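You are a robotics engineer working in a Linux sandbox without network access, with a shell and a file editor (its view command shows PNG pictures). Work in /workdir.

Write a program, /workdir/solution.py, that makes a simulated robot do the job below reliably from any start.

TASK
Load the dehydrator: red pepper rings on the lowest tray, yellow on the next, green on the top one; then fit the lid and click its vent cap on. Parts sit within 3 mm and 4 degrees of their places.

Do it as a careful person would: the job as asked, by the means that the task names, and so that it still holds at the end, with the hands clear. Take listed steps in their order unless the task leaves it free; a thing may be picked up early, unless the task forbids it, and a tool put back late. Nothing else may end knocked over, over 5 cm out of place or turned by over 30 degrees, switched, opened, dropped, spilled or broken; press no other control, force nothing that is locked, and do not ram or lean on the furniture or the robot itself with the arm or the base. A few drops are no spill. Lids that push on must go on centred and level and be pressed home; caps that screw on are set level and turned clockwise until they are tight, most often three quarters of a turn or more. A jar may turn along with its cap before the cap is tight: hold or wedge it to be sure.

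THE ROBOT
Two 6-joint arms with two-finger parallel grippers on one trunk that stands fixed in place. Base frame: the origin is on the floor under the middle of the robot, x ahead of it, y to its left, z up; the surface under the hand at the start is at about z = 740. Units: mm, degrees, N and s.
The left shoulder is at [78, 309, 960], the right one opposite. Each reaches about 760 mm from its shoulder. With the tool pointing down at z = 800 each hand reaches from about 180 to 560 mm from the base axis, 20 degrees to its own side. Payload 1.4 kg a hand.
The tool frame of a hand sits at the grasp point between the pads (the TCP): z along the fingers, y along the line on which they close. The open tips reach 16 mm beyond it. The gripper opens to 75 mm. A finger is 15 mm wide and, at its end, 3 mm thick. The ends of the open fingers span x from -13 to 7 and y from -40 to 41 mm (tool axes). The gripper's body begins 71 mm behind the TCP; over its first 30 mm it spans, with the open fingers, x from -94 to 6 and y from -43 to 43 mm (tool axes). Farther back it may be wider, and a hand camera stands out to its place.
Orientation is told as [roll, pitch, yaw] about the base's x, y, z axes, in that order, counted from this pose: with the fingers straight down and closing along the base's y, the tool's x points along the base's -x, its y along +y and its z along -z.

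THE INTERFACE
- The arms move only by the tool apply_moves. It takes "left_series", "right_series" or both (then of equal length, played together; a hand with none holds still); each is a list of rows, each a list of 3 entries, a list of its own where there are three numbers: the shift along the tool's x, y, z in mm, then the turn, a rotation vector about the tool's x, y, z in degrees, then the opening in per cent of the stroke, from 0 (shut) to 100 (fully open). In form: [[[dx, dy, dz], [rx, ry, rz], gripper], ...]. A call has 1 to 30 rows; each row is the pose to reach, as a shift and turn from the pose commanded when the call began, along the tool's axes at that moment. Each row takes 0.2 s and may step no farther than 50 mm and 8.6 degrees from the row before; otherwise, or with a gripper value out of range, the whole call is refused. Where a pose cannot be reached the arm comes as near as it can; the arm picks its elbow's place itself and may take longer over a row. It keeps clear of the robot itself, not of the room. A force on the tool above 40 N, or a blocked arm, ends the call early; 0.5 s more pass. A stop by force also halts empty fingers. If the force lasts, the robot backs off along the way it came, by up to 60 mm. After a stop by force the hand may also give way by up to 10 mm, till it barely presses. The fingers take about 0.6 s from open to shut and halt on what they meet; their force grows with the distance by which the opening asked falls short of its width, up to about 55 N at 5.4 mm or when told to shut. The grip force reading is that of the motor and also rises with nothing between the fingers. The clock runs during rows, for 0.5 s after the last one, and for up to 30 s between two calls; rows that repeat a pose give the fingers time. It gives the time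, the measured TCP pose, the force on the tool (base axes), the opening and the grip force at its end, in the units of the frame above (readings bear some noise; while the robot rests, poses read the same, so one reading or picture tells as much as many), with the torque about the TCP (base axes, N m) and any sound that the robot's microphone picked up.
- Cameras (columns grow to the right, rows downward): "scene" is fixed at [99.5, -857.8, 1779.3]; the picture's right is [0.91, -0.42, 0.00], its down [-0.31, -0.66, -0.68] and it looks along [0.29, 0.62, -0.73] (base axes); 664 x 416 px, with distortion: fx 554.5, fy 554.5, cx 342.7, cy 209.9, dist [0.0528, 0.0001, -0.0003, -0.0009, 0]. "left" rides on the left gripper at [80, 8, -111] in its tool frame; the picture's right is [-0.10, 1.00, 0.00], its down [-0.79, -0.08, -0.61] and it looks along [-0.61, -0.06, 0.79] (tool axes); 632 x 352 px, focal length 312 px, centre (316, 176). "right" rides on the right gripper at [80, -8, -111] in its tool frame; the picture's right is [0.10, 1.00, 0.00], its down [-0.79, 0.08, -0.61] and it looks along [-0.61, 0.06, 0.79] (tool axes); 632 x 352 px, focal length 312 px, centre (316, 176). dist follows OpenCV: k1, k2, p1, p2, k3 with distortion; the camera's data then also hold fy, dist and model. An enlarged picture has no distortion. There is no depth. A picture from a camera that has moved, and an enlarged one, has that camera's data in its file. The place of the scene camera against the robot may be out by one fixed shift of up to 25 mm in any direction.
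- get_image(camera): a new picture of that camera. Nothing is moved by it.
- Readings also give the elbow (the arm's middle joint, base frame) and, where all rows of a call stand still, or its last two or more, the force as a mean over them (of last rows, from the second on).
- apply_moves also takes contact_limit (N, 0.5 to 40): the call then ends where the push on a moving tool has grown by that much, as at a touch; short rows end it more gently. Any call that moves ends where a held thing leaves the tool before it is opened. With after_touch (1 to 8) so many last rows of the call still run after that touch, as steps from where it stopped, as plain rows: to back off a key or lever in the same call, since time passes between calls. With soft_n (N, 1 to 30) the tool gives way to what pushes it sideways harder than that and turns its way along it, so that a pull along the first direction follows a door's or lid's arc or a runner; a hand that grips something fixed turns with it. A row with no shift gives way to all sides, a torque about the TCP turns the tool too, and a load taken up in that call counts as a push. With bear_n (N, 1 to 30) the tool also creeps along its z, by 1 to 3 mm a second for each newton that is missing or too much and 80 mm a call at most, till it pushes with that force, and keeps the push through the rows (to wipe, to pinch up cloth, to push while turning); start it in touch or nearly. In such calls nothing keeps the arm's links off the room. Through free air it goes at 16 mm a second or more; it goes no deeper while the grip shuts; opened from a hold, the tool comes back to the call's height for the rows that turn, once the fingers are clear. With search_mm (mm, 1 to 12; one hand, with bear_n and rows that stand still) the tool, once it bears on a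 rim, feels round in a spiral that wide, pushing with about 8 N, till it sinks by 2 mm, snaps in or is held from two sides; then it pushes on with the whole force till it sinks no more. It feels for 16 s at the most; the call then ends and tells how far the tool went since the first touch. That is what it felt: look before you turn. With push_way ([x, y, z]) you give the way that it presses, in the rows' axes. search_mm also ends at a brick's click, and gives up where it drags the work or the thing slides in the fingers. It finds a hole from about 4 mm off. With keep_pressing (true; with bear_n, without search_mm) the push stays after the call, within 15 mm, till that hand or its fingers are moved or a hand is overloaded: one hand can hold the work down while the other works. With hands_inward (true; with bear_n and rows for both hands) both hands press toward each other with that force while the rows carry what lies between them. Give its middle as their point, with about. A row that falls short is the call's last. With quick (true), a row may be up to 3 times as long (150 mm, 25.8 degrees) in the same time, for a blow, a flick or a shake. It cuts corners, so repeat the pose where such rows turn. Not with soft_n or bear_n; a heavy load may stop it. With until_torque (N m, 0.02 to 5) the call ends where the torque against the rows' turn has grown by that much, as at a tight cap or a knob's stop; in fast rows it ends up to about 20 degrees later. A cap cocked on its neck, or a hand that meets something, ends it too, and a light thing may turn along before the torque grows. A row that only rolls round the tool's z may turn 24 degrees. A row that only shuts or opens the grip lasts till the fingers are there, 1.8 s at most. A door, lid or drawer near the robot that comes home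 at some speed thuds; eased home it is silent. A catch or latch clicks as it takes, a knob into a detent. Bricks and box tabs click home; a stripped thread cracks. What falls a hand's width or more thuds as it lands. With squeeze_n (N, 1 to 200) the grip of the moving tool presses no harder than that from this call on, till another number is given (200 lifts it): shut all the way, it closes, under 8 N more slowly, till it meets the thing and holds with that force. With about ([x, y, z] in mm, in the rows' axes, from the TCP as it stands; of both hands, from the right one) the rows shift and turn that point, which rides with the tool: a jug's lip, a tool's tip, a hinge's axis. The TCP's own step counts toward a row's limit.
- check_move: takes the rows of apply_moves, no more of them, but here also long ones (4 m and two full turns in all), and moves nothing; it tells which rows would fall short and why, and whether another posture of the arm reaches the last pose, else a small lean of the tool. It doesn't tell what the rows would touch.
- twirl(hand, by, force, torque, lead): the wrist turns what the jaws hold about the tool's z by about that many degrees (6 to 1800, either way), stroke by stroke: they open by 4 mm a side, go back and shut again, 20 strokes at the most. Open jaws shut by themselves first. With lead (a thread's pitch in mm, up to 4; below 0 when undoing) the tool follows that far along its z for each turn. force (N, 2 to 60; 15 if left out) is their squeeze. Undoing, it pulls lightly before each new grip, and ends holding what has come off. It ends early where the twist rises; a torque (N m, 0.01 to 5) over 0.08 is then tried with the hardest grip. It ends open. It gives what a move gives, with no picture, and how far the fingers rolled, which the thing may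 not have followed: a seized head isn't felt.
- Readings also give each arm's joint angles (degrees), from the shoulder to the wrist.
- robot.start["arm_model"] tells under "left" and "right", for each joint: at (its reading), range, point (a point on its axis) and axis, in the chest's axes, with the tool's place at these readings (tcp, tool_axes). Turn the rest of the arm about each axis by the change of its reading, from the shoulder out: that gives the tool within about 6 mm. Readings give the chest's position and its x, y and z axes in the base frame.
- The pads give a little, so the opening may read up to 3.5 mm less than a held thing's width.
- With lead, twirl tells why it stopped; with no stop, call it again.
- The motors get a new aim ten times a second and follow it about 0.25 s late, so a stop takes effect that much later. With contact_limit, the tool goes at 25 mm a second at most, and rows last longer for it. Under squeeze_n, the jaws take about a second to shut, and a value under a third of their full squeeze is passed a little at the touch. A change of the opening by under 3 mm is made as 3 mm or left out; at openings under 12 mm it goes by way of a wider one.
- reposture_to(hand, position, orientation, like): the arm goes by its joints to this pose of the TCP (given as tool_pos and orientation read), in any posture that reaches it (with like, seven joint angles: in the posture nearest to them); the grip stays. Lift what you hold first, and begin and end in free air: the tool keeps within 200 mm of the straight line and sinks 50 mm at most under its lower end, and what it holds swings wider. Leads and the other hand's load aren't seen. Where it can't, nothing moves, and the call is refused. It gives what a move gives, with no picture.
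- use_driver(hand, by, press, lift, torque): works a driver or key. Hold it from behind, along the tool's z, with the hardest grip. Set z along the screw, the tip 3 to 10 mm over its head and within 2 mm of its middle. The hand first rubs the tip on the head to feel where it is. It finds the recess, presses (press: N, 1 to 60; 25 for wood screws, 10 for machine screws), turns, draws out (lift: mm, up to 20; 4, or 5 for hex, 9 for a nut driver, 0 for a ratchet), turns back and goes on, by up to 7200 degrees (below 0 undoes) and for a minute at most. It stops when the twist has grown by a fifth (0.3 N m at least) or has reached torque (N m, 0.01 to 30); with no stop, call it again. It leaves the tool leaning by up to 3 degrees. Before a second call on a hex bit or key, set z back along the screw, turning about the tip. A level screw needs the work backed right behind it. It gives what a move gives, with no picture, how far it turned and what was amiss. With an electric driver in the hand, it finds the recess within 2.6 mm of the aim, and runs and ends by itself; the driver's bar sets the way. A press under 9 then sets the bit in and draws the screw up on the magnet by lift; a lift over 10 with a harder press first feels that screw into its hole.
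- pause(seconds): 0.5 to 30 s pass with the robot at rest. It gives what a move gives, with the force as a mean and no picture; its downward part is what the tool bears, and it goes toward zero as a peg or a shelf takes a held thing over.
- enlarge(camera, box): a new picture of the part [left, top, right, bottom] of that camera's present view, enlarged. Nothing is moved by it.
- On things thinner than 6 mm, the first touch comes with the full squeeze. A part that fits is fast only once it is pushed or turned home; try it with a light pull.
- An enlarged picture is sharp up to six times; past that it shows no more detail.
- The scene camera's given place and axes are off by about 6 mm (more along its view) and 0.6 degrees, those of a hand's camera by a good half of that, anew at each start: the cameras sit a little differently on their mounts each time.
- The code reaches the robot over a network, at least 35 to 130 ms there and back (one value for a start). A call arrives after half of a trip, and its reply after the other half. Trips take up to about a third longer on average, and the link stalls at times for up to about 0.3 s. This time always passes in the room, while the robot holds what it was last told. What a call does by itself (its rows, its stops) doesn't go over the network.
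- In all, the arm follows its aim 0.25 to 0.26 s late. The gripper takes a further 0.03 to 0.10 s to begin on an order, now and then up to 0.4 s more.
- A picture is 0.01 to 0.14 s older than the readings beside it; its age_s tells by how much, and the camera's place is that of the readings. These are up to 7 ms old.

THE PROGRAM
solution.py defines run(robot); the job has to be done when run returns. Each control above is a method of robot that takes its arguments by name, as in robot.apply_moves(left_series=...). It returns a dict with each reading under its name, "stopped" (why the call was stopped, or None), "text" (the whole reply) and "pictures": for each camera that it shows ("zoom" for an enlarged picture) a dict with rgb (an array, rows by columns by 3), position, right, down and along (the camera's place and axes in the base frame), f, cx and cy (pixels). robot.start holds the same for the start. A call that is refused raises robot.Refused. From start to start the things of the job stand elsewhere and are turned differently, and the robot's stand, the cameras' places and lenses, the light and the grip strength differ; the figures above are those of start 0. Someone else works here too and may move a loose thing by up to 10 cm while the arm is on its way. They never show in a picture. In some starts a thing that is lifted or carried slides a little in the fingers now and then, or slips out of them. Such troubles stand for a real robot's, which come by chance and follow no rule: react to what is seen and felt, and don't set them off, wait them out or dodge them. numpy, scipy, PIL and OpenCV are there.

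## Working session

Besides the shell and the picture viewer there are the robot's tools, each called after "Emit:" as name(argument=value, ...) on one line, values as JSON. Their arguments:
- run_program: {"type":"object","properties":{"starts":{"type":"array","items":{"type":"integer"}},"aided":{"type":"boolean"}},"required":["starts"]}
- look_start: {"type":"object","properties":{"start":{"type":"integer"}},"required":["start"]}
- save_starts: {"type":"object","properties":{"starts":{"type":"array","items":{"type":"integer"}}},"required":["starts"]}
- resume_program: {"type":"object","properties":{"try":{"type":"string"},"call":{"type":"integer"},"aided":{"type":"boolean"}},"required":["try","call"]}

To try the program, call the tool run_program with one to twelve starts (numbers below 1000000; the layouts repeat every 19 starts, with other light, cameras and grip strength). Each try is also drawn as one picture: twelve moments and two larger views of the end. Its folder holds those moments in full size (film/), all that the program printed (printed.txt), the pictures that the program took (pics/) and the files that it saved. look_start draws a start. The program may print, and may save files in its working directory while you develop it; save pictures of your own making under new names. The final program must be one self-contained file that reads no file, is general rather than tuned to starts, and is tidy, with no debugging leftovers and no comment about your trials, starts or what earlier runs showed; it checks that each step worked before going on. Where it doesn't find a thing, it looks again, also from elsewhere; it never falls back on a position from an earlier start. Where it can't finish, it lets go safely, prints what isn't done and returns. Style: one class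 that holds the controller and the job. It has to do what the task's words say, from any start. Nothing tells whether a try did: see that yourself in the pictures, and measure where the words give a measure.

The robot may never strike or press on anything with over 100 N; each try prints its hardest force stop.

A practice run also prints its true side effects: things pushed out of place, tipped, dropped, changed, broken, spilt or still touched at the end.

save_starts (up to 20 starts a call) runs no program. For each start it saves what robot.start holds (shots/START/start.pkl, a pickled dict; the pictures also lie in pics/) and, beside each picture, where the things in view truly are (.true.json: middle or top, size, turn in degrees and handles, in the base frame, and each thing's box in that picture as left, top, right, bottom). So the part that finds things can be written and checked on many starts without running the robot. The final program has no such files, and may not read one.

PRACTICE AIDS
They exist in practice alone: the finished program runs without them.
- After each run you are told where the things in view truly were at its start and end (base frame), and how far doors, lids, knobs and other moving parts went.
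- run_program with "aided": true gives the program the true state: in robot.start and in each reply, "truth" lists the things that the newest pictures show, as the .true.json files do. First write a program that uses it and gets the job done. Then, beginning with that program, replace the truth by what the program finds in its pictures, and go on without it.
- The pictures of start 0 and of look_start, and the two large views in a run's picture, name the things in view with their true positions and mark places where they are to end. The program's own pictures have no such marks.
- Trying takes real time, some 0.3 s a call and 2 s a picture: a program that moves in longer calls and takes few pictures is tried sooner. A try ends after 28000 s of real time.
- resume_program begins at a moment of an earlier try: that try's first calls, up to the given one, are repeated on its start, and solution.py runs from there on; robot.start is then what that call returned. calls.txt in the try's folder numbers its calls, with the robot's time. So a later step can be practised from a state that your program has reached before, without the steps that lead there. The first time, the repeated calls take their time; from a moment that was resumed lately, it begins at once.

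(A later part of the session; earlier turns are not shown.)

```bash
cd /workdir && cat src/j_job.py src/z_run.py
```

```text
    # ---------------------------------------------------------------- the job

    def prepare(self):
        """Calibrates both arms and finds all things."""
        for arm in self.arms:
            self.relax(arm)
        self.base = self.search_base()
        self.base.placed = True
        self.things = [self.base]
        for arm in self.arms:
            if not self.calibrate(arm) and not self.calibrate(arm):
                raise Trouble(f'the {arm.name} arm could not be calibrated')
        self.stack, self.card_foot = [self.base], self.base.pos[0] + 170
        self.survey()
        self.turn_base()

    def relay(self, thing):
        """Brings a thing into the left arm's easy reach, or nearer to it; tells whether there was a way."""
        for planner in (self.plan_relay, self.plan_drag)[:1 + (thing.kind in DRAGS)]:
            plan = min(filter(None, (planner(arm, thing) for arm in self.arms)), key=lambda plan: plan.cost, default=None)
            if plan is None:
                continue
            plan = self.inspect(plan.arm, thing) and planner(plan.arm, thing)
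            if plan and planner == self.plan_drag:
                self.drag(thing, plan)
            elif plan and self.take(plan.arm, thing, plan) and not self.set_down(plan.arm, plan.target):
                self.set_aside(plan.arm)
            if plan is not None:
                return True
        return False

    def choose(self, things, targets):
        """The handiest grip by which the left arm can bring one of the things to one of the targets."""
        choices = [Record(thing=thing, target=target, **vars(self.best_grip(self.left, thing, target)))
                   for thing, target in itertools.product(things, targets)]
        return min(choices, key=lambda choice: choice.cost)

    def fetch(self, kind, targets):
        """Takes a thing of the kind into the left hand, relaying it if need be, and carries it over a target.

        Returns that target, or None if a step failed; the hand is then empty."""
        arm = self.left
        for _ in range(5):
            if not self.search(kind, 1):
                raise Trouble(f'a {NAMES[kind]} was not found')
            things = list(filter(self.is_on_top, self.loose(kind))) or self.loose(kind)
            choice = self.choose(things, targets)
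            if choice.cost < HANDY or not any(map(self.relay, sorted(things, key=lambda thing: self.gap(thing.pos, arm.axis)))):
                break
        else:
            return None
        on_top = self.is_on_top(choice.thing)
        if not (on_top or self.inspect(arm, choice.thing)):
            return None
        choice = self.choose([choice.thing], targets)
        if choice.cost == np.inf or not (on_top or kind in COLOURS or self.rehearse(choice)) or not self.take(arm, choice.thing, choice):
            return None
        target = self.handiest(arm, choice.target)
        if target and self.carry_to(arm, target):
            return target
        self.set_aside(arm)
        return None

    def rehearse(self, choice):
        """Measures the dehydrator from just over the pose in which the hand will fit a part that hides it."""
        arm, target = self.left, choice.target
        arm.held = Record(kind=target.kind, pos=-choice.pos @ choice.rot, rot=choice.rot.T)
        target, arm.grip = self.handiest(arm, target), STROKE
        pose, arm.held = self.tool_for(arm, target, 15), None
        self.travel(arm, self.inverse(arm, pose[0] + HOVER * UP, pose[1], LEAST_BEND))
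        if self.refit_stack(self.look(arm)) is not None:
            self.move_to(arm, *pose)
        shift = self.refit_stack(self.look(arm))
        self.rise(arm)
        choice.target.pos = self.place_on_top(target.kind).pos
        return shift is not None

    def centre_top(self):
        """Nudges the top of the stack onto the base's axis if it is off."""
        self.measure_drift()
        for _ in range(3):
            if np.linalg.norm(self.drift) > MOST_DRIFT:
                self.nudge(self.left, -self.drift)
                self.measure_drift()

    def add_part(self, kind):
        """Fits a tray, the lid or the cap onto the stack."""
        fit = self.click_on if kind == 'cap' else self.seat
        for _ in range(10):
            if self.check_part(kind):
                return self.centre_top()
            if self.gauge is None:
                self.measure_drift()
            target = self.fetch(kind, [self.place_on_top(kind)])
            if target and fit(self.left, target):
                self.let_go(self.left)
            elif target:
                self.set_aside(self.left)
        raise Trouble(f'the {NAMES[kind]} could not be fitted')

    def add_rings(self, colour):
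        """Lays four rings of the colour on the top tray, and again where one is off its place."""
        for _ in range(20):
            empty = self.check_rings(colour)
            if not empty:
                return
            target = self.fetch(colour, empty)
            if target and self.guide(self.left, target, 3):
                self.let_go(self.left)
            elif target:
                self.set_aside(self.left)
        raise Trouble(f'the {colour} rings could not all be laid')

    def clear_base(self):
        """Moves the small things that the full stack would put out of reach."""
        tall = Record(kind='base', pos=self.base.pos + (3 * RISE['tray'] + 5) * UP, rot=np.eye(3), placed=True)
        for _ in range(8):
            near = [thing for thing in self.loose(*COLOURS, 'cap') if self.gap(thing.pos, tall.pos) < 320]
            self.things.append(tall)
            cut_off = [thing for thing in near if min(self.best_grip(arm, thing).cost for arm in self.arms) > HANDY]
            self.forget(tall)
            if not any(map(self.relay, cut_off)):
                return

    def work(self):
        """Does the steps in their order; where one fails, lets go and tells what is left."""
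        steps = [('find the parts', self.prepare), ('clear the room round the base', self.clear_base)]
        for colour in COLOURS:
            steps += [(f'fit the tray for the {colour} rings', partial(self.add_part, 'tray')),
                      (f'lay the {colour} rings', partial(self.add_rings, colour))]
        steps += [('fit the lid', partial(self.add_part, 'lid')), ('click the vent cap on', partial(self.add_part, 'cap'))]
        try:
            while steps:
                steps[0][1]()
                del steps[0]
        except (Trouble, self.robot.Refused) as trouble:
            print(f'Stopped: {trouble}. Not done: ' + '; '.join(name for name, _ in steps) + '.')
        for arm in self.arms:
            self.withdraw(arm)

    def withdraw(self, arm):
        """Sets down what the hand still holds and takes it out of the way."""
        try:
            if arm.held:
                self.set_aside(arm)
            self.park(arm)
        except (Trouble, self.robot.Refused) as trouble:
            print(f'The {arm.name} hand could not be cleared: {trouble}.')


def run(robot):
    DehydratorJob(robot).work()
```

Emit:
run_program(starts=[0,3,5,6,7,8], aided=true)

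```text
start 0: the program ran to its end; ended at 2882 s after 1202 calls; force stops 0; side effects: none; picture: runs/027_start0/film.png
truly, at the start (base frame, mm): dehydrator base middle [513.0, 168.0, 771.0], turned -90.0 degrees; drying tray middle [374.0, 406.0, 757.0], turned -4.0 degrees; red pepper ring middle [420.0, -213.0, 758.0], turned 95.0 degrees; red pepper ring middle [327.0, -104.0, 758.0], turned 25.0 degrees; red pepper ring middle [515.0, -211.0, 758.0], turned -164.0 degrees; red pepper ring middle [331.0, 30.0, 758.0], turned -35.0 degrees; drying tray middle [408.0, 646.0, 757.0], turned 7.0 degrees; yellow pepper ring middle [684.0, 164.0, 748.0], turned 42.0 degrees; yellow pepper ring middle [459.0, -300.0, 758.0], turned -155.0 degrees; yellow pepper ring middle [376.0, -375.0, 748.0], turned -81.0 degrees; yellow pepper ring middle [546.0, -372.0, 748.0], turned -77.0 degrees; drying tray middle [619.0, 422.0, 757.0], turned 5.0 degrees; green pepper ring middle [683.0, 56.0, 748.0], turned -60.0 degrees; green pepper ring middle [333.0, -275.0, 758.0], turned 35.0 degrees; green pepper ring middle [413.0, -58.0, 758.0], turned 1.0 degrees; green pepper ring middle [500.0, -133.0, 758.0], turned 165.0 degrees
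truly, at the end (base frame, mm): dehydrator base middle [513.0, 168.0, 771.0], turned -90.0 degrees; drying tray middle [511.0, 168.0, 812.0], turned -30.0 degrees; red pepper ring middle [549.0, 206.0, 807.0], turned 179.0 degrees; red pepper ring middle [551.0, 129.0, 807.0], turned -1.0 degrees; red pepper ring middle [473.0, 207.0, 807.0], turned 1.0 degrees; drying tray middle [512.0, 169.0, 839.0], turned -59.0 degrees; yellow pepper ring middle [684.0, 164.0, 748.0], turned 42.0 degrees; yellow pepper ring middle [475.0, 131.0, 834.0], turned -90.0 degrees; yellow pepper ring middle [474.0, 208.0, 834.0], turned 0.0 degrees; yellow pepper ring middle [551.0, 208.0, 834.0], turned -91.0 degrees; drying tray middle [619.0, 422.0, 757.0], turned 5.0 degrees; green pepper ring middle [611.0, 14.0, 765.0], turned -68.0 degrees; green pepper ring middle [333.0, -275.0, 758.0], turned 35.0 degrees; dehydrator lid middle [744.0, -228.0, 759.0], turned -40.0 degrees; vent cap middle [315.0, 195.0, 749.0], turned -120.0 degrees; large maple chopping board middle [416.0, -143.0, 745.0], turned -88.0 degrees
Stopped: the yellow rings could not all be laid. Not done: lay the yellow rings; fit the tray for the green rings; lay the green rings; fit the lid; click the vent cap on.

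start 3: the program ran to its end; ended at 1793 s after 790 calls; force stops 0; side effects: none; picture: runs/027_start3/film.png
truly, at the start (base frame, mm): dehydrator base middle [463.0, 318.0, 771.0], turned -90.0 degrees; drying tray middle [333.0, 542.0, 757.0], turned 2.0 degrees; red pepper ring middle [375.0, -50.0, 758.0], turned 10.0 degrees; red pepper ring middle [334.0, 32.0, 758.0], turned -80.0 degrees; red pepper ring middle [278.0, -242.0, 748.0], turned -157.0 degrees; red pepper ring middle [341.0, 121.0, 758.0], turned -136.0 degrees; drying tray middle [327.0, 813.0, 757.0], turned 87.0 degrees; yellow pepper ring middle [640.0, 239.0, 748.0], turned -147.0 degrees; yellow pepper ring middle [414.0, -199.0, 755.0], turned -148.0 degrees; yellow pepper ring middle [288.0, -48.0, 758.0], turned 36.0 degrees; yellow pepper ring middle [494.0, -150.0, 758.0], turned -175.0 degrees; drying tray middle [576.0, 608.0, 757.0], turned 12.0 degrees; green pepper ring middle [498.0, 31.0, 758.0], turned -98.0 degrees; green pepper ring middle [666.0, -178.0, 748.0], turned 41.0 degrees; green pepper ring middle [518.0, 154.0, 755.0], turned -107.0 degrees; green pepper ring middle [420.0, 150.0, 758.0], turned 99.0 degrees
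truly, at the end (base frame, mm): dehydrator base middle [463.0, 318.0, 771.0], turned -90.0 degrees; drying tray middle [462.0, 320.0, 812.0], turned -45.0 degrees; red pepper ring middle [498.0, 277.0, 807.0], turned 85.0 degrees; red pepper ring middle [428.0, 362.0, 807.0], turned -4.0 degrees; red pepper ring middle [504.0, 355.0, 807.0], turned -95.0 degrees; red pepper ring middle [421.0, 284.0, 807.0], turned -97.0 degrees; drying tray middle [462.0, 321.0, 839.0], turned 16.0 degrees; yellow pepper ring middle [573.0, 242.0, 748.0], turned 87.0 degrees; yellow pepper ring middle [423.0, 360.0, 834.0], turned -1.0 degrees; yellow pepper ring middle [424.0, 282.0, 834.0], turned 91.0 degrees; yellow pepper ring middle [501.0, 361.0, 834.0], turned -90.0 degrees; drying tray middle [576.0, 608.0, 757.0], turned 12.0 degrees; green pepper ring middle [498.0, 31.0, 758.0], turned -98.0 degrees; green pepper ring middle [666.0, -178.0, 748.0], turned 41.0 degrees; green pepper ring middle [518.0, 154.0, 755.0], turned -107.0 degrees; green pepper ring middle [420.0, 150.0, 758.0], turned 99.0 degrees
Stopped: the yellow rings could not all be laid. Not done: lay the yellow rings; fit the tray for the green rings; lay the green rings; fit the lid; click the vent cap on.

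start 5: the program ran to its end; ended at 1839 s after 909 calls; force stops 0; side effects: none; picture: runs/027_start5/film.png
truly, at the start (base frame, mm): dehydrator base middle [467.0, 219.0, 771.0], turned -93.0 degrees; drying tray middle [334.0, 455.0, 757.0], turned 5.0 degrees; red pepper ring middle [279.0, -282.0, 755.0], turned -66.0 degrees; red pepper ring middle [272.0, -52.0, 758.0], turned 20.0 degrees; red pepper ring middle [470.0, -156.0, 758.0], turned -73.0 degrees; red pepper ring middle [284.0, 46.0, 758.0], turned -119.0 degrees; drying tray middle [358.0, 696.0, 757.0], turned 7.0 degrees; yellow pepper ring middle [408.0, 65.0, 758.0], turned 174.0 degrees; yellow pepper ring middle [575.0, -262.0, 748.0], turned -175.0 degrees; yellow pepper ring middle [267.0, -136.0, 758.0], turned 33.0 degrees; yellow pepper ring middle [360.0, -247.0, 758.0], turned -104.0 degrees; drying tray middle [580.0, 519.0, 757.0], turned 4.0 degrees; green pepper ring middle [638.0, 124.0, 748.0], turned -126.0 degrees; green pepper ring middle [398.0, -340.0, 748.0], turned -98.0 degrees; green pepper ring middle [491.0, 61.0, 756.0], turned 110.0 degrees; green pepper ring middle [462.0, -30.0, 758.0], turned -166.0 degrees
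truly, at the end (base frame, mm): dehydrator base middle [518.0, 216.0, 771.0], turned -92.0 degrees; drying tray middle [519.0, 216.0, 812.0], turned -32.0 degrees; red pepper ring middle [556.0, 175.0, 807.0], turned 87.0 degrees; red pepper ring middle [481.0, 257.0, 807.0], turned 87.0 degrees; red pepper ring middle [559.0, 253.0, 807.0], turned -1.0 degrees; red pepper ring middle [478.0, 178.0, 807.0], turned -93.0 degrees; drying tray middle [520.0, 217.0, 839.0], turned -52.0 degrees; yellow pepper ring middle [483.0, 256.0, 834.0], turned 176.0 degrees; yellow pepper ring middle [557.0, 177.0, 834.0], turned -92.0 degrees; yellow pepper ring middle [479.0, 179.0, 834.0], turned 88.0 degrees; yellow pepper ring middle [560.0, 253.0, 834.0], turned -93.0 degrees; drying tray middle [521.0, 217.0, 866.0], turned -32.0 degrees; green pepper ring middle [638.0, 124.0, 748.0], turned -126.0 degrees; green pepper ring middle [480.0, 180.0, 861.0], turned -3.0 degrees; green pepper ring middle [558.0, 177.0, 861.0], turned 0.0 degrees; green pepper ring middle [483.0, 257.0, 861.0], turned 178.0 degrees
Stopped: the green rings could not all be laid. Not done: lay the green rings; fit the lid; click the vent cap on.

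start 6: the program ran to its end; ended at 1649 s after 839 calls; force stops 0; side effects: none; picture: runs/027_start6/film.png
truly, at the start (base frame, mm): dehydrator base middle [509.0, 362.0, 771.0], turned -89.0 degrees; drying tray middle [393.0, 613.0, 757.0], turned 0.0 degrees; red pepper ring middle [635.0, 190.0, 748.0], turned -65.0 degrees; red pepper ring middle [345.0, 95.0, 758.0], turned 23.0 degrees; red pepper ring middle [427.0, -183.0, 748.0], turned 82.0 degrees; red pepper ring middle [345.0, 181.0, 758.0], turned 53.0 degrees; drying tray middle [408.0, 846.0, 757.0], turned 7.0 degrees; yellow pepper ring middle [534.0, 138.0, 758.0], turned 65.0 degrees; yellow pepper ring middle [430.0, -77.0, 758.0], turned 25.0 degrees; yellow pepper ring middle [401.0, 4.0, 758.0], turned 98.0 degrees; yellow pepper ring middle [517.0, -78.0, 758.0], turned 40.0 degrees; drying tray middle [626.0, 630.0, 757.0], turned 14.0 degrees; green pepper ring middle [640.0, -166.0, 748.0], turned 50.0 degrees; green pepper ring middle [351.0, -144.0, 754.0], turned -12.0 degrees; green pepper ring middle [668.0, 345.0, 748.0], turned -29.0 degrees; green pepper ring middle [433.0, 96.0, 758.0], turned 64.0 degrees
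truly, at the end (base frame, mm): dehydrator base middle [509.0, 362.0, 771.0], turned -89.0 degrees; drying tray middle [509.0, 364.0, 812.0], turned -29.0 degrees; red pepper ring middle [547.0, 403.0, 807.0], turned -89.0 degrees; red pepper ring middle [471.0, 326.0, 807.0], turned 90.0 degrees; red pepper ring middle [548.0, 326.0, 807.0], turned 91.0 degrees; red pepper ring middle [470.0, 403.0, 807.0], turned 91.0 degrees; drying tray middle [509.0, 365.0, 839.0], turned -39.0 degrees; yellow pepper ring middle [471.0, 326.0, 834.0], turned -179.0 degrees; yellow pepper ring middle [548.0, 404.0, 834.0], turned 92.0 degrees; yellow pepper ring middle [470.0, 402.0, 834.0], turned 179.0 degrees; yellow pepper ring middle [548.0, 326.0, 834.0], turned 91.0 degrees; drying tray middle [509.0, 364.0, 866.0], turned -9.0 degrees; green pepper ring middle [472.0, 324.0, 861.0], turned 90.0 degrees; green pepper ring middle [547.0, 403.0, 861.0], turned 92.0 degrees; green pepper ring middle [619.0, 273.0, 748.0], turned -33.0 degrees; green pepper ring middle [471.0, 401.0, 861.0], turned 89.0 degrees
Stopped: the green rings could not all be laid. Not done: lay the green rings; fit the lid; click the vent cap on.

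start 7: the program ran to its end; ended at 1562 s after 865 calls; force stops 0; side effects: none; picture: runs/027_start7/film.png
truly, at the start (base frame, mm): dehydrator base middle [505.0, 263.0, 771.0], turned -89.0 degrees; drying tray middle [289.0, 501.0, 757.0], turned 1.0 degrees; red pepper ring middle [286.0, 164.0, 748.0], turned 140.0 degrees; red pepper ring middle [317.0, 258.0, 748.0], turned -51.0 degrees; red pepper ring middle [411.0, -99.0, 758.0], turned 73.0 degrees; red pepper ring middle [239.0, 72.0, 758.0], turned 53.0 degrees; drying tray middle [305.0, 735.0, 757.0], turned 9.0 degrees; yellow pepper ring middle [326.0, 71.0, 758.0], turned 82.0 degrees; yellow pepper ring middle [252.0, -223.0, 758.0], turned 170.0 degrees; yellow pepper ring middle [238.0, -98.0, 758.0], turned 36.0 degrees; yellow pepper ring middle [443.0, -10.0, 758.0], turned -77.0 degrees; drying tray middle [520.0, 538.0, 757.0], turned 5.0 degrees; green pepper ring middle [580.0, 98.0, 748.0], turned 159.0 degrees; green pepper ring middle [537.0, -260.0, 748.0], turned 138.0 degrees; green pepper ring middle [413.0, 90.0, 758.0], turned 3.0 degrees; green pepper ring middle [328.0, -12.0, 758.0], turned 65.0 degrees
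truly, at the end (base frame, mm): dehydrator base middle [526.0, 321.0, 771.0], turned -90.0 degrees; drying tray middle [526.0, 322.0, 812.0], turned -40.0 degrees; red pepper ring middle [487.0, 361.0, 807.0], turned 179.0 degrees; red pepper ring middle [487.0, 283.0, 807.0], turned -1.0 degrees; red pepper ring middle [564.0, 282.0, 807.0], turned 89.0 degrees; red pepper ring middle [565.0, 360.0, 807.0], turned -1.0 degrees; drying tray middle [526.0, 323.0, 839.0], turned -50.0 degrees; yellow pepper ring middle [487.0, 361.0, 834.0], turned 89.0 degrees; yellow pepper ring middle [564.0, 283.0, 834.0], turned -91.0 degrees; yellow pepper ring middle [564.0, 361.0, 834.0], turned 0.0 degrees; yellow pepper ring middle [487.0, 284.0, 834.0], turned 0.0 degrees; drying tray middle [525.0, 322.0, 866.0], turned -30.0 degrees; green pepper ring middle [564.0, 361.0, 861.0], turned -180.0 degrees; green pepper ring middle [563.0, 283.0, 861.0], turned 180.0 degrees; green pepper ring middle [486.0, 283.0, 861.0], turned 90.0 degrees; green pepper ring middle [486.0, 360.0, 861.0], turned 88.0 degrees

start 8: the program ran to its end; ended at 1686 s after 923 calls; force stops 0; side effects: none; picture: runs/027_start8/film.png
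truly, at the start (base frame, mm): dehydrator base middle [511.0, 286.0, 771.0], turned -91.0 degrees; drying tray middle [393.0, 513.0, 757.0], turned 0.0 degrees; red pepper ring middle [407.0, -89.0, 758.0], turned 11.0 degrees; red pepper ring middle [517.0, -164.0, 758.0], turned -5.0 degrees; red pepper ring middle [531.0, -85.0, 758.0], turned 165.0 degrees; red pepper ring middle [315.0, 80.0, 758.0], turned 55.0 degrees; drying tray middle [419.0, 739.0, 757.0], turned 7.0 degrees; yellow pepper ring middle [419.0, 83.0, 758.0], turned 129.0 degrees; yellow pepper ring middle [451.0, -288.0, 748.0], turned 27.0 degrees; yellow pepper ring middle [320.0, -90.0, 758.0], turned 37.0 degrees; yellow pepper ring middle [422.0, -170.0, 758.0], turned 148.0 degrees; drying tray middle [666.0, 665.0, 757.0], turned -171.0 degrees; green pepper ring middle [516.0, 77.0, 758.0], turned -62.0 degrees; green pepper ring middle [323.0, -177.0, 758.0], turned 35.0 degrees; green pepper ring middle [696.0, 152.0, 748.0], turned 85.0 degrees; green pepper ring middle [435.0, -8.0, 758.0], turned -100.0 degrees
truly, at the end (base frame, mm): dehydrator base middle [511.0, 286.0, 771.0], turned -91.0 degrees; drying tray middle [510.0, 287.0, 812.0], turned -32.0 degrees; red pepper ring middle [548.0, 247.0, 807.0], turned -1.0 degrees; red pepper ring middle [473.0, 326.0, 807.0], turned 89.0 degrees; red pepper ring middle [548.0, 325.0, 807.0], turned 177.0 degrees; red pepper ring middle [470.0, 249.0, 807.0], turned 90.0 degrees; drying tray middle [509.0, 288.0, 839.0], turned -42.0 degrees; yellow pepper ring middle [472.0, 326.0, 834.0], turned 177.0 degrees; yellow pepper ring middle [549.0, 324.0, 834.0], turned -2.0 degrees; yellow pepper ring middle [468.0, 249.0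, 834.0], turned 88.0 degrees; yellow pepper ring middle [547.0, 248.0, 834.0], turned 178.0 degrees; drying tray middle [508.0, 288.0, 866.0], turned 158.0 degrees; green pepper ring middle [469.0, 249.0, 861.0], turned -2.0 degrees; green pepper ring middle [549.0, 325.0, 861.0], turned 89.0 degrees; green pepper ring middle [546.0, 249.0, 861.0], turned -90.0 degrees; green pepper ring middle [470.0, 326.0, 861.0], turned -3.0 degrees
```

```bash
cd /workdir/runs && for s in 0 3; do echo "=== $s"; grep -E '^[<>C]|!!|FAIL|END|force' 027_start$s/log.txt | grep -vE '^>(in_place|check_rings|guide|inspect|take|set_down|seat|rehearse|check_part)|^<check' | cut -c1-170 | head -70; done
```

```text
=== 0
>survey 40
CHECKPOINT survey call 103 time 258.1
>clear_base 113
>relay 113 yellow [671.9 172.2 756.2] yaw 46.5 lean 0.6
>drag 115 yellow [678.1 170.8 757.1] yaw -47.9 lean 0.6 cost 12.7 tilt 30
>relay 121 green [679.5  61.4 755.4] yaw 30.7 lean 0.6
>drag 123 green [674.1  62.2 754.3] yaw 30.7 lean 0.8 cost 12.5 tilt 40
CHECKPOINT 1_clear_base call 129 time 340.7
>add_part 129 tray
>measure_drift 131
<drift base [0. 0.] [0. 0.]
   refit v56 tray [357.6 416.5 774.1] yaw -0.0 lean 0.7 d [ 6.3  0.1 -0.4] m 0.19 s 0.74 FAIL | true [374. 362. 774.] -3.0 0
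<take FAILED
>measure_drift 175
<drift tray [0.62 1.24] [1. 1.]
>nudge 178 left 
>measure_drift 193
<drift tray [0.21 0.06] [0. 0.]
CHECKPOINT 2_add_part call 196 time 473.0
>add_rings 196 red
   refit v108 red [ 410.6 -215.9  770.9] yaw 6.8 lean 1.5 d [ 1.6 -1.7 -0.7] m 0.31 s 1.00 FAIL | true [ 420. -213.  766.] 95.0 0
<take FAILED
   refit v112 red [ 409.3 -219.7  772.3] yaw 5.3 lean 1.0 d [ 5.2 -5.7 -0.4] m 0.44 s 1.00 FAIL | true [ 416. -215.  766.] 96.0 0
<take FAILED
>relay 310 red [ 507.  -214.4  770.2] yaw 16.9 lean 1.1
CHECKPOINT 2_add_rings call 373 time 789.5
>add_part 373 tray
>measure_drift 399
<drift tray [-1.07  0.68] [-1.  1.]
CHECKPOINT 3_add_part call 402 time 848.6
>add_rings 402 yellow
<inspect FAILED
>relay 410 yellow [ 375.2 -372.8  756. ] yaw 10.7 lean 0.5
>relay 466 yellow [ 461.5 -328.6  757.2] yaw 25.5 lean 2.3
>relay 515 yellow [ 545.3 -366.1  755.1] yaw 15.2 lean 0.3
   refit v219 yellow [ 541.6 -366.8  790.5] yaw 14.6 lean 17.9 d [-3.7 -0.8 -2.7] m 0.38 s 0.80 FAIL | true [ 546. -372.  794.] -77.0 0
>relay 589 yellow [677.1 167.2 756. ] yaw 11.3 lean 0.9
<relay FAILED
<inspect FAILED
>relay 617 yellow [676.8 168.3 756. ] yaw 1.8 lean 2.2
<relay FAILED
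<inspect FAILED
>relay 707 yellow [673.1 174.8 756.2] yaw 40.4 lean 0.8
<relay FAILED
<inspect FAILED
>relay 728 yellow [664.  242.2 756.4] yaw 39.6 lean 0.9
<inspect FAILED
>relay 750 yellow [675.8 162.3 756.3] yaw 10.9 lean 13.8
<relay FAILED
<inspect FAILED
>relay 776 yellow [676.2 168.6 756. ] yaw 5.3 lean 1.8
<relay FAILED
<inspect FAILED
>relay 802 yellow [674.6 163.5 756. ] yaw 14.7 lean 14.4
<relay FAILED
<inspect FAILED
>relay 830 yellow [677.6 181.7 755.7] yaw -18.4 lean 20.3
<relay FAILED
<inspect FAILED
>relay 858 yellow [674.9 164.2 756.1] yaw 11.5 lean 13.7
<relay FAILED
<inspect FAILED
>relay 884 yellow [670.6 171.1 756.6] yaw 43.7 lean 0.5
<relay FAILED
<inspect FAILED
>relay 912 yellow [675.5 160.8 756.3] yaw 8.5 lean 14.0
<relay FAILED
<inspect FAILED
>relay 940 yellow [675.7 161.8 756.5] yaw 11.7 lean 14.6
<relay FAILED
=== 3
>survey 40
CHECKPOINT survey call 65 time 115.3
>clear_base 74
CHECKPOINT 1_clear_base call 74 time 167.9
>add_part 74 tray
>measure_drift 76
<drift base [0. 0.] [0. 0.]
>measure_drift 110
<drift tray [0.13 1.69] [0. 1.]
>nudge 113 left 
>measure_drift 125
<drift tray [ 0.09 -0.03] [0. 0.]
CHECKPOINT 2_add_part call 128 time 266.7
>add_rings 128 red
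CHECKPOINT 2_add_rings call 262 time 467.9
>add_part 262 tray
>measure_drift 292
<drift tray [-0.61  0.09] [-1.  0.]
CHECKPOINT 3_add_part call 295 time 534.5
>add_rings 295 yellow
  !! STOPPED 336 apply_moves stopped in row 13 (left hand): the held thing left the tool; the commanded pose is now the measured one
    mv 337 l dq [-0.   0.6  1.4 -2.   0.   0. ] err [-2.02  0.18 -1.59 -0.51 -3.78  2.27] xyz [  7.4 -29.2   9.2] FAIL
>set_aside 338 left
   refit v156 yellow [439.5 276.9 841.4] yaw 89.9 lean 0.0 d [1.5 4.2 0. ] m 0.31 s 1.00 FAIL | true [415. 293. 842.] 75.0 0
>relay 372 yellow [ 438.5 -223.7  755.5] yaw -35.7 lean 15.5
>relay 423 yellow [ 498.3 -156.2  760.7] yaw 4.6 lean 1.7
>relay 483 yellow [585.7 234.4 756. ] yaw -3.9 lean 1.2
<relay FAILED
<inspect FAILED
>relay 506 yellow [586.4 233.1 755.8] yaw -2.9 lean 0.3
<relay FAILED
<inspect FAILED
>relay 529 yellow [586.4 233.5 755.8] yaw -2.7 lean 0.2
<relay FAILED
<inspect FAILED
>relay 552 yellow [586.9 233.7 756. ] yaw -4.2 lean 0.2
<relay FAILED
<inspect FAILED
>relay 575 yellow [586.7 233.2 755.8] yaw -3.2 lean 0.4
<relay FAILED
<inspect FAILED
>relay 598 yellow [586.  233.6 755.8] yaw -5.0 lean 0.8
<relay FAILED
<inspect FAILED
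>relay 621 yellow [585.9 233.1 755.9] yaw -3.8 lean 0.8
<relay FAILED
<inspect FAILED
>relay 644 yellow [586.  233.6 755.9] yaw -4.2 lean 0.6
<relay FAILED
<inspect FAILED
>relay 667 yellow [585.9 232.9 755.7] yaw -2.2 lean 0.1
<relay FAILED
<inspect FAILED
>relay 690 yellow [586.4 233.6 756. ] yaw -3.9 lean 0.4
<relay FAILED
<inspect FAILED
>relay 713 yellow [586.7 232.7 755.8] yaw -4.2 lean 0.7
<relay FAILED
<inspect FAILED
>relay 736 yellow [586.7 234.2 755.8] yaw -2.6 lean 0.2
<relay FAILED
<inspect FAILED
>relay 759 yellow [586.7 234.5 755.8] yaw -3.4 lean 0.0
<relay FAILED
<inspect FAILED
>relay 782 yellow [586.2 233.2 755.7] yaw -3.3 lean 0.4
<relay FAILED
<inspect FAILED
END 790 1793.4 407.680380943
```

```bash
cd /workdir/runs && sed -n '/^>clear_base/,/^>add_part/p' 027_start0/log.txt | cut -c1-200; echo; echo ==3; grep -n "yellow" 027_start3/log.txt | grep -E 'thing|\[(5[6-9]|6)[0-9.]* +2[0-9.]* ' | cut -c1-200 | head -12; for s in 5 6; do echo "=== $s"; grep -E '^[<>C]|!!|FAIL|END|force' 027_start$s/log.txt | grep -vE '^>(in_place|check_rings|guide|inspect|take|set_down|seat|rehearse|check_part|measure_drift)|^<check|^CHECK' | cut -c1-170 | head -36; done
```

```text
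>clear_base 113
>relay 113 yellow [671.9 172.2 756.2] yaw 46.5 lean 0.6
>inspect 113 left yellow [671.9 172.2 756.2] yaw 46.5 lean 0.6
>drag 115 yellow [678.1 170.8 757.1] yaw -47.9 lean 0.6 cost 12.7 tilt 30
   refit v48 yellow [682.  169.2 757.8] yaw -47.8 lean 0.4 d [ 3.9 -1.6  0.8] m 0.93 s 0.93  | true [684. 164. 756.] 42.0 0
>relay 121 green [679.5  61.4 755.4] yaw 30.7 lean 0.6
>inspect 121 left green [679.5  61.4 755.4] yaw 30.7 lean 0.6
>drag 123 green [674.1  62.2 754.3] yaw 30.7 lean 0.8 cost 12.5 tilt 40
   refit v50 green [673.1  62.2 756.5] yaw 31.6 lean 1.2 d [-0.9 -0.   2.1] m 0.90 s 0.91  | true [683.  56. 756.] -60.0 0
CHECKPOINT 1_clear_base call 129 time 340.7
>add_part 129 tray

==3
7:  thing yellow [ 414.5 -206.1  756.8] yaw 29.0 lean 15.7
8:  thing yellow [ 497.5 -156.3  765.9] yaw 2.5 lean 0.5
10:  thing yellow [294.7 -47.8 765.3] yaw 34.1 lean 2.0
12:  thing yellow [656.8 234.5 756. ] yaw 33.5 lean 0.6
257:>inspect 324 left yellow [656.8 234.5 756. ] yaw 33.5 lean 0.6
258:>take 326 left yellow [657.1 232.9 756. ] yaw 34.2 lean 0.3 cost 8.8 tilt 30
259:   refit v151 yellow [658.4 234.4 758. ] yaw 33.6 lean 0.4 d [1.3 1.4 2. ] m 0.84 s 1.00  | true [640. 239. 756.] -147.0 0
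260:   refit v152 yellow [660.  233.  757.3] yaw 33.1 lean 0.3 d [ 1.6 -1.4 -0.7] m 0.89 s 1.00  | true [640. 239. 756.] -147.0 0
263:   refit v153 yellow [663.8 232.3 801.5] yaw 32.9 lean 1.6 d [ 0.6 -0.2 -1.3] m 0.73 s 0.79  | true [642. 237. 800.] -148.0 1
380:>relay 483 yellow [585.7 234.4 756. ] yaw -3.9 lean 1.2
382:>inspect 483 left yellow [585.7 234.4 756. ] yaw -3.9 lean 1.2
390:>relay 506 yellow [586.4 233.1 755.8] yaw -2.9 lean 0.3
=== 5
>survey 40
>clear_base 74
>add_part 74 tray
<drift base [0. 0.] [0. 0.]
   refit v39 base [475.6 227.5 802.3] yaw 178.0 lean 0.0 d [ 6.2  1.7 -0.5] m 0.15 s 0.75 FAIL | true [518. 216. 802.] -92.0 0
<rehearse FAILED
   refit v40 base [475.6 227.5 802.3] yaw 178.0 lean 0.0 d [ 5.8 -0.3 -1.4] m 0.17 s 0.88 FAIL | true [518. 216. 802.] -92.0 0
<drift base [0. 0.] [0. 0.]
<drift tray [ 0.39 -0.23] [0. 0.]
>add_rings 132 red
>relay 223 red [ 283.2 -279.2  756.8] yaw 20.2 lean 15.7
>add_part 278 tray
<drift tray [ 0.54 -1.45] [ 1. -1.]
>nudge 308 left 
<drift tray [ 0.29 -0.19] [0. 0.]
>add_rings 320 yellow
   refit v163 yellow [495.5 186.4 878.4] yaw 88.4 lean 29.5 d [ 1.1 -0.2 -1.3] m 0.33 s 0.78 FAIL | true [478. 179. 876.] 87.0 1
   refit v185 yellow [566.2 186.  846.4] yaw -0.9 lean 0.1 d [ 0.3 -0.3 -0.1] m 0.71 s 0.73 FAIL | true [555. 179. 846.] -91.0 0
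   refit v185 yellow [567.4 184.8 845.7] yaw -0.9 lean 0.1 d [-0.8  0.9  0.5] m 0.71 s 0.73 FAIL | true [555. 179. 846.] -91.0 0
<guide FAILED
>set_aside 405 left
>relay 441 yellow [ 598.2 -260.   756.6] yaw 6.1 lean 1.2
>add_part 503 tray
<drift tray [ 0.97 -1.85] [ 1. -1.]
>nudge 535 left 
<drift tray [0.26 0.18] [0. 0.]
>add_rings 549 green
>relay 613 green [648.9 136.9 755.4] yaw -35.4 lean 0.2
<relay FAILED
>relay 613 green [ 420.1 -344.1  757.4] yaw -6.7 lean 1.9
>relay 658 green [648.9 136.9 755.4] yaw -35.4 lean 0.2
<relay FAILED
>relay 664 green [650.2 135.2 756.2] yaw -36.9 lean 0.2
<relay FAILED
>relay 670 green [650.5 135.4 756. ] yaw -36.1 lean 0.2
<relay FAILED
=== 6
>survey 41
>clear_base 96
>relay 96 green [679.7 343.3 754.9] yaw -29.3 lean 0.3
>drag 98 green [678.4 343.4 755.6] yaw -29.0 lean 1.7 cost 11.2 tilt 20
>relay 105 green [659.  260.6 756. ] yaw -30.1 lean 0.7
>drag 110 green [669.4 284.9 753.7] yaw -32.2 lean 1.0 cost 8.0 tilt 30
>relay 116 green [623.2 262.6 756.4] yaw -32.9 lean 0.5
   refit v52 green [629.  271.9 754.2] yaw -33.6 lean 0.4 d [-0.4 -0.5  4.8] m 0.19 s 1.00 FAIL | true [619. 273. 756.] -33.0 0
<take FAILED
>relay 123 green [629.  271.9 754.2] yaw -33.6 lean 0.4
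   refit v55 green [630.4 270.5 754.8] yaw -33.2 lean 1.0 d [2.8 2.3 2.4] m 0.14 s 1.00 FAIL | true [619. 273. 756.] -33.0 0
<take FAILED
>relay 130 green [630.4 270.5 754.8] yaw -33.2 lean 1.0
   refit v57 green [631.2 267.6 754.1] yaw -34.2 lean 1.1 d [1.7 5.9 3.5] m 0.17 s 1.00 FAIL | true [619. 273. 756.] -33.0 0
<take FAILED
>relay 135 green [631.2 267.6 754.1] yaw -34.2 lean 1.1
   refit v59 green [633.  267.5 753.6] yaw -33.9 lean 1.6 d [-0.3  0.7  0.9] m 0.20 s 1.00 FAIL | true [619. 273. 756.] -33.0 0
<take FAILED
>relay 140 green [633.  267.5 753.6] yaw -33.9 lean 1.6
   refit v62 green [630.5 271.6 754.8] yaw -33.8 lean 0.5 d [ 2.2 -2.3  2.1] m 0.15 s 1.00 FAIL | true [619. 273. 756.] -33.0 0
<take FAILED
>relay 147 green [630.5 271.6 754.8] yaw -33.8 lean 0.5
   refit v64 green [632.9 268.2 754.8] yaw -34.1 lean 1.6 d [-0.2  1.7  0.1] m 0.22 s 1.00 FAIL | true [619. 273. 756.] -33.0 0
<take FAILED
>add_part 152 tray
<drift base [0. 0.] [0. 0.]
<drift tray [-0.69 -2.29] [ 0. -1.]
>nudge 189 left 
<drift tray [-0.46  0.95] [0. 1.]
>add_rings 203 red
   refit v141 red [560.2 323.3 820. ] yaw 0.5 lean 0.2 d [ 0.5 -0.5 -0.3] m 0.76 s 0.74 FAIL | true [550. 328. 819.] 92.0 0
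>add_part 340 tray
>relay 342 tray [421.6 846.4 777.1] yaw -0.0 lean 0.5
   refit v157 tray [415.5 842.  802.4] yaw -3.3 lean 2.5 d [-2.9 -0.7 -0.3] m 0.47 s 0.76 FAIL | true [404. 838. 796.] 7.0 3
   refit v158 tray [328.7 622.8 803.5] yaw -9.9 lean 1.9 d [5.8 2.6 0.2] m 0.17 s 0.79 FAIL | true [317. 618. 801.] 3.0 3
<drift tray [-0.15  0.94] [0. 1.]
```

View /workdir/runs/027_start3/film.png

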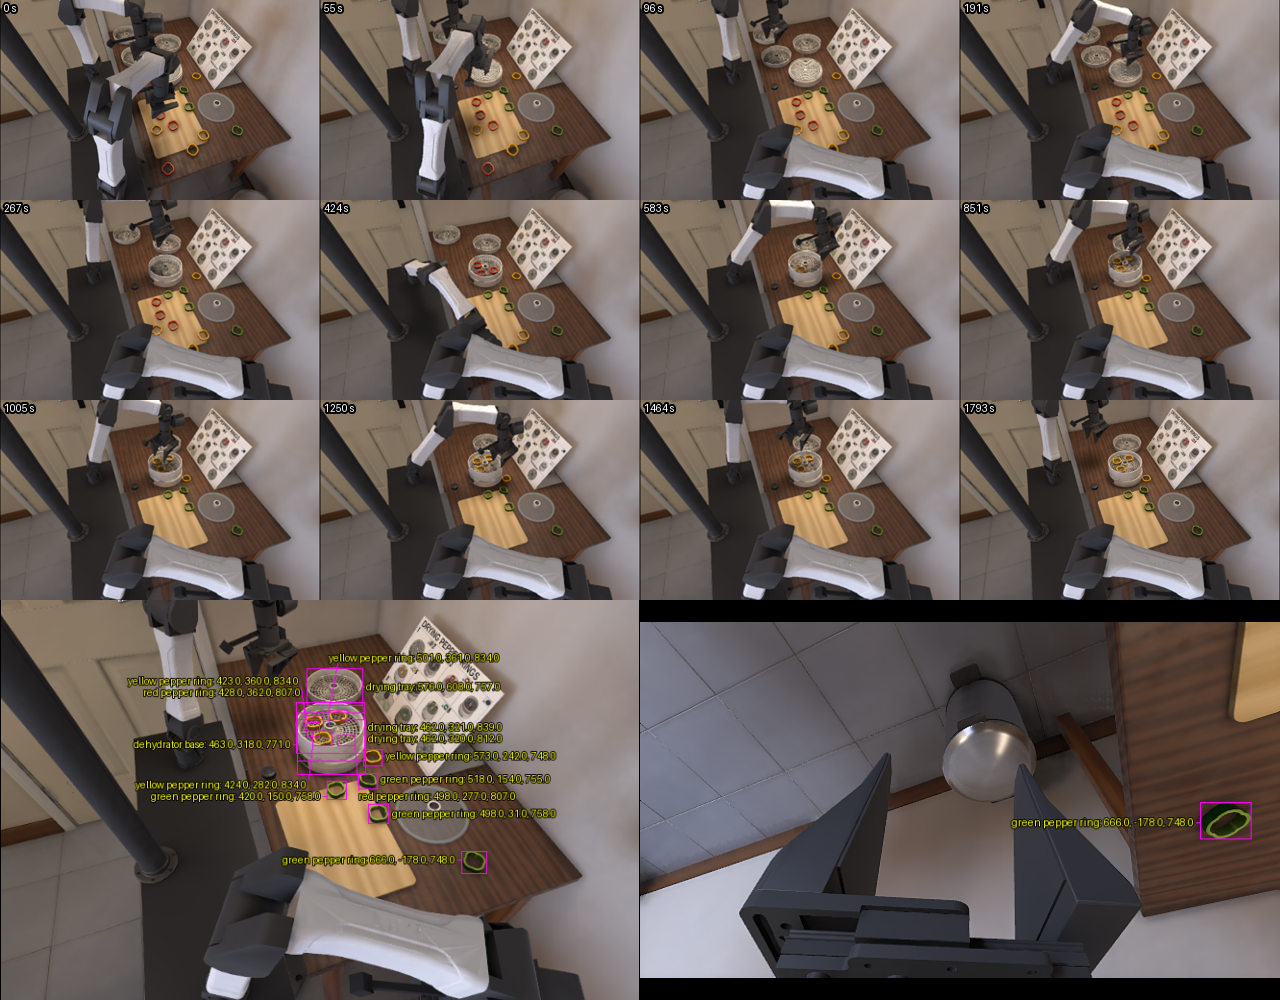

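```bash
cd /workdir/dev && cat sv.py off.py rep.py r6.py; sed -n '112,130p' ../runs/027_start0/calls.txt | cut -c1-260; python3 sv.py 027_start0 47 48 49 50 && cp m1.png m2.png && python3 sv.py 027_start6 46 48 51 52
```

```text
# usage: sv.py run ids...   shows views with the program's idea of the things
from off import *
g,j=offline();globals().update(g)
run=glob.glob('/workdir/runs/%s*'%sys.argv[1])[0];ims=[];raw='raw' in sys.argv
for k in [a for a in sys.argv[2:] if a.isdigit()]:
    f='%s/v%03d.pkl'%(run,int(k));d=pickle.load(open(f,'rb'));held=getattr(d['arm'],'held',None);v=loadv(j,f)
    th=[] if raw else [t for t in d.get('things',[]) if t.pos is not None and j.gap(t.pos,v.tcp)<400]
    if held and not raw: th.append(Record(kind=held.kind,pos=v.tcp+v.tool@held.pos,rot=v.tool@held.rot))
    im=draw(j,v,th);cv2.putText(im,'v%s %s'%(k,d['tag']),(4,14),0,.5,(255,255,0));ims.append(im)
mont(ims,2 if len(ims)<7 else 3);print('ok')
import sys,pickle,glob,json,time,numpy as np
from PIL import Image
np.set_printoptions(precision=2,suppress=True,linewidth=170)
def build(names):
    g={};exec(compile(''.join(open(f'/workdir/src/{n}.py').read() for n in names),'core','exec'),g);return g
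import cv2
def draw(j,v,things,sc=1,crop=None):
    im=cv2.resize(np.clip(255*(np.maximum(v.rgb,0)/255)**.7,0,255).astype('u1'),None,fx=sc,fy=sc,interpolation=cv2.INTER_CUBIC)
    m=cv2.resize(v.free,None,fx=sc,fy=sc)<.5;im[m,2]=np.minimum(im[m,2].astype(int)+50,255)
    for t in things:
        if t is None: continue
        if isinstance(t,np.ndarray): cv2.circle(im,tuple(((j.project(v,t)+.5)*sc).astype(int)),3,(255,0,255),-1);continue
        S=j.in_sight(v,t,j.outlines[t.kind])
        for p in j.project(v,t.pos+S[:,:3]@t.rot.T): cv2.circle(im,tuple(np.round((p+.5)*sc-.5).astype(int)),0,(0,255,255),-1)
        p=j.project(v,t.pos)*sc;cv2.putText(im,'%s %.2f %.2f'%(t.kind[0],getattr(t,'match',0),getattr(t,'shown',0)),(int(p[0])-20,int(p[1])),0,.35,(255,255,255))
    return im
def mont(ims,cols,name='/workdir/dev/m1.png'):
    h=max(i.shape[0] for i in ims);w=max(i.shape[1] for i in ims);rows=-(-len(ims)//cols);o=np.zeros((rows*h,cols*w,3),'u1')
    for k,i in enumerate(ims): o[k//cols*h:k//cols*h+i.shape[0],k%cols*w:k%cols*w+i.shape[1]]=i
    Image.fromarray(o).save(name)
def offline(extra=()):
    import os
    g=build(sorted(f[:-3] for f in os.listdir('/workdir/src') if f.endswith('.py')));C=g['DehydratorJob'];j=C.__new__(C)
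    j.outlines={k:j.outline(k) for k in g['COUNT']};j.things=[];return g,j
def loadv(j,f,errors=None,white=None):
    d=pickle.load(open(f,'rb'));a=d['arm'];a.sights=[0]*d['nsights'];a.held=None;a.shift=getattr(a,'shift',np.zeros(3))
    if errors is not None: a.errors=errors;a.sights=[0]
    if white is not None: a.white=white
    v=j.view_of(a,dict(d['pic'],rgb=cv2.imdecode(d['png'],1)));v.tag=d['tag'];v.truth=d['truth'];v.file=f;v.call=d['call'];return v
def rep(f,*ps):
    f='/workdir/src/'+f;s=open(f).read()
    for a,b in zip(ps[::2],ps[1::2]):
        assert a in s,(f,a);s=s.replace(a,b)
    open(f,'w').write(s)
def meth(f,name,new):
    import re
    f='/workdir/src/'+f;s=open(f).read()
    m=re.search(r'(    @staticmethod\n)?    def %s\(.*?\n\n(?=    (def |@|# --)|\Z)'%name,s,re.S);assert m,name
    open(f,'w').write(s[:m.start()]+(new.strip('\n')+'\n\n' if new else '')+s[m.end():])
# plans of the whole job on the true layouts, with ideal execution
exec(open('q10.py').read().split('for s in range(19)')[0])
for a in sys.argv[1:]:
    if '=' in a: exec(a,g)
def load(s):
    f=sorted(glob.glob(f'../runs/02[5-9]_start{s}/ck_prep.pkl')+glob.glob(f'../runs/025_start{s}/ck_survey.pkl'))[-1];vars(j).update(pickle.load(open(f,'rb')))
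    if 'survey' in f: j.base.rot=j.turn(2,np.pi)
def bend(a,p,r): return j.inverse(a,p,r)[2]/DEG
def nm(t): return '%s(%d,%d)'%(t.kind[0],*t.pos[:2])
C=type(j)
def take(s,a,t,gr): s.cur=t;s.note_=' %s%.0f/b%.0f/t%.0f'%(a.name[0].upper(),gr.cost,bend(a,t.pos+t.rot@gr.pos,t.rot@gr.rot),np.arccos(-gr.rot[2,2])/DEG);return True
def set_down(s,a,spot):
    if s.cur.kind not in COLOURS or a is s.left: o.append('relay:'+nm(s.cur)+s.note_)
    s.cur.pos,s.cur.rot=spot.pos,spot.rot;return True
def drag(s,t,p):
    q=j.inverse(p.arm,t.pos+p.start,p.rot)/DEG;o.append('DRAG:%s %s%.0f/b%.0f/t%.0f/r%.0f ->(%d,%d)'%(nm(t),p.arm.name[0].upper(),p.cost,q[2],np.arccos(-p.rot[2,2])/DEG,q[5],*p.shift[:2]));t.pos=t.pos+p.shift
C.take,C.set_down,C.drag,C.inspect=take,set_down,drag,lambda *a:True
def bring(kind,targets):
    if not j.loose(kind): o.append('?'+kind);return targets[0]
    for _ in range(5):
        c=j.choose(j.loose(kind),targets)
        if c.cost<g['HANDY'] or not any(map(j.relay,sorted(j.loose(kind),key=lambda t:j.gap(t.pos,j.left.axis)))): break
    if c.cost>=g['HANDY']: o.append('!!!%s %.0f'%(nm(c.thing),c.cost))
    j.forget(c.thing);c.target.placed=True;j.things.append(c.target);return c.target
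for s in [int(a) for a in sys.argv[1:] if a.isdigit()] or range(19):
    load(s);o=[];t0=time.time();j.clear_base();o.append('|')
    for col in COLOURS:
        j.stack.append(bring('tray',[j.place_on_top('tray')]));P=j.ring_places(col)
        for k in range(4): p=bring(col,P);P=[x for x in P if x is not p]
    for k in('lid','cap'): j.stack.append(bring(k,[j.place_on_top(k)]))
    print(s,j.base.pos[:2],'  '.join(o),'%.0fs'%(time.time()-t0),flush=True)
112 287.0 s apply_moves
113 287.1 s get_image
114 291.6 s apply_moves
115 291.7 s get_image
116 298.9 s apply_moves
117 299.0 s get_image
118 301.6 s apply_moves
119 304.2 s apply_moves
120 310.2 s apply_moves
121 313.0 s apply_moves
122 317.9 s apply_moves
123 318.0 s get_image
124 327.4 s apply_moves
125 327.5 s get_image
126 330.2 s apply_moves
127 332.8 s apply_moves
128 337.9 s apply_moves
129 340.7 s apply_moves
130 346.4 s apply_moves
ok
ok
```

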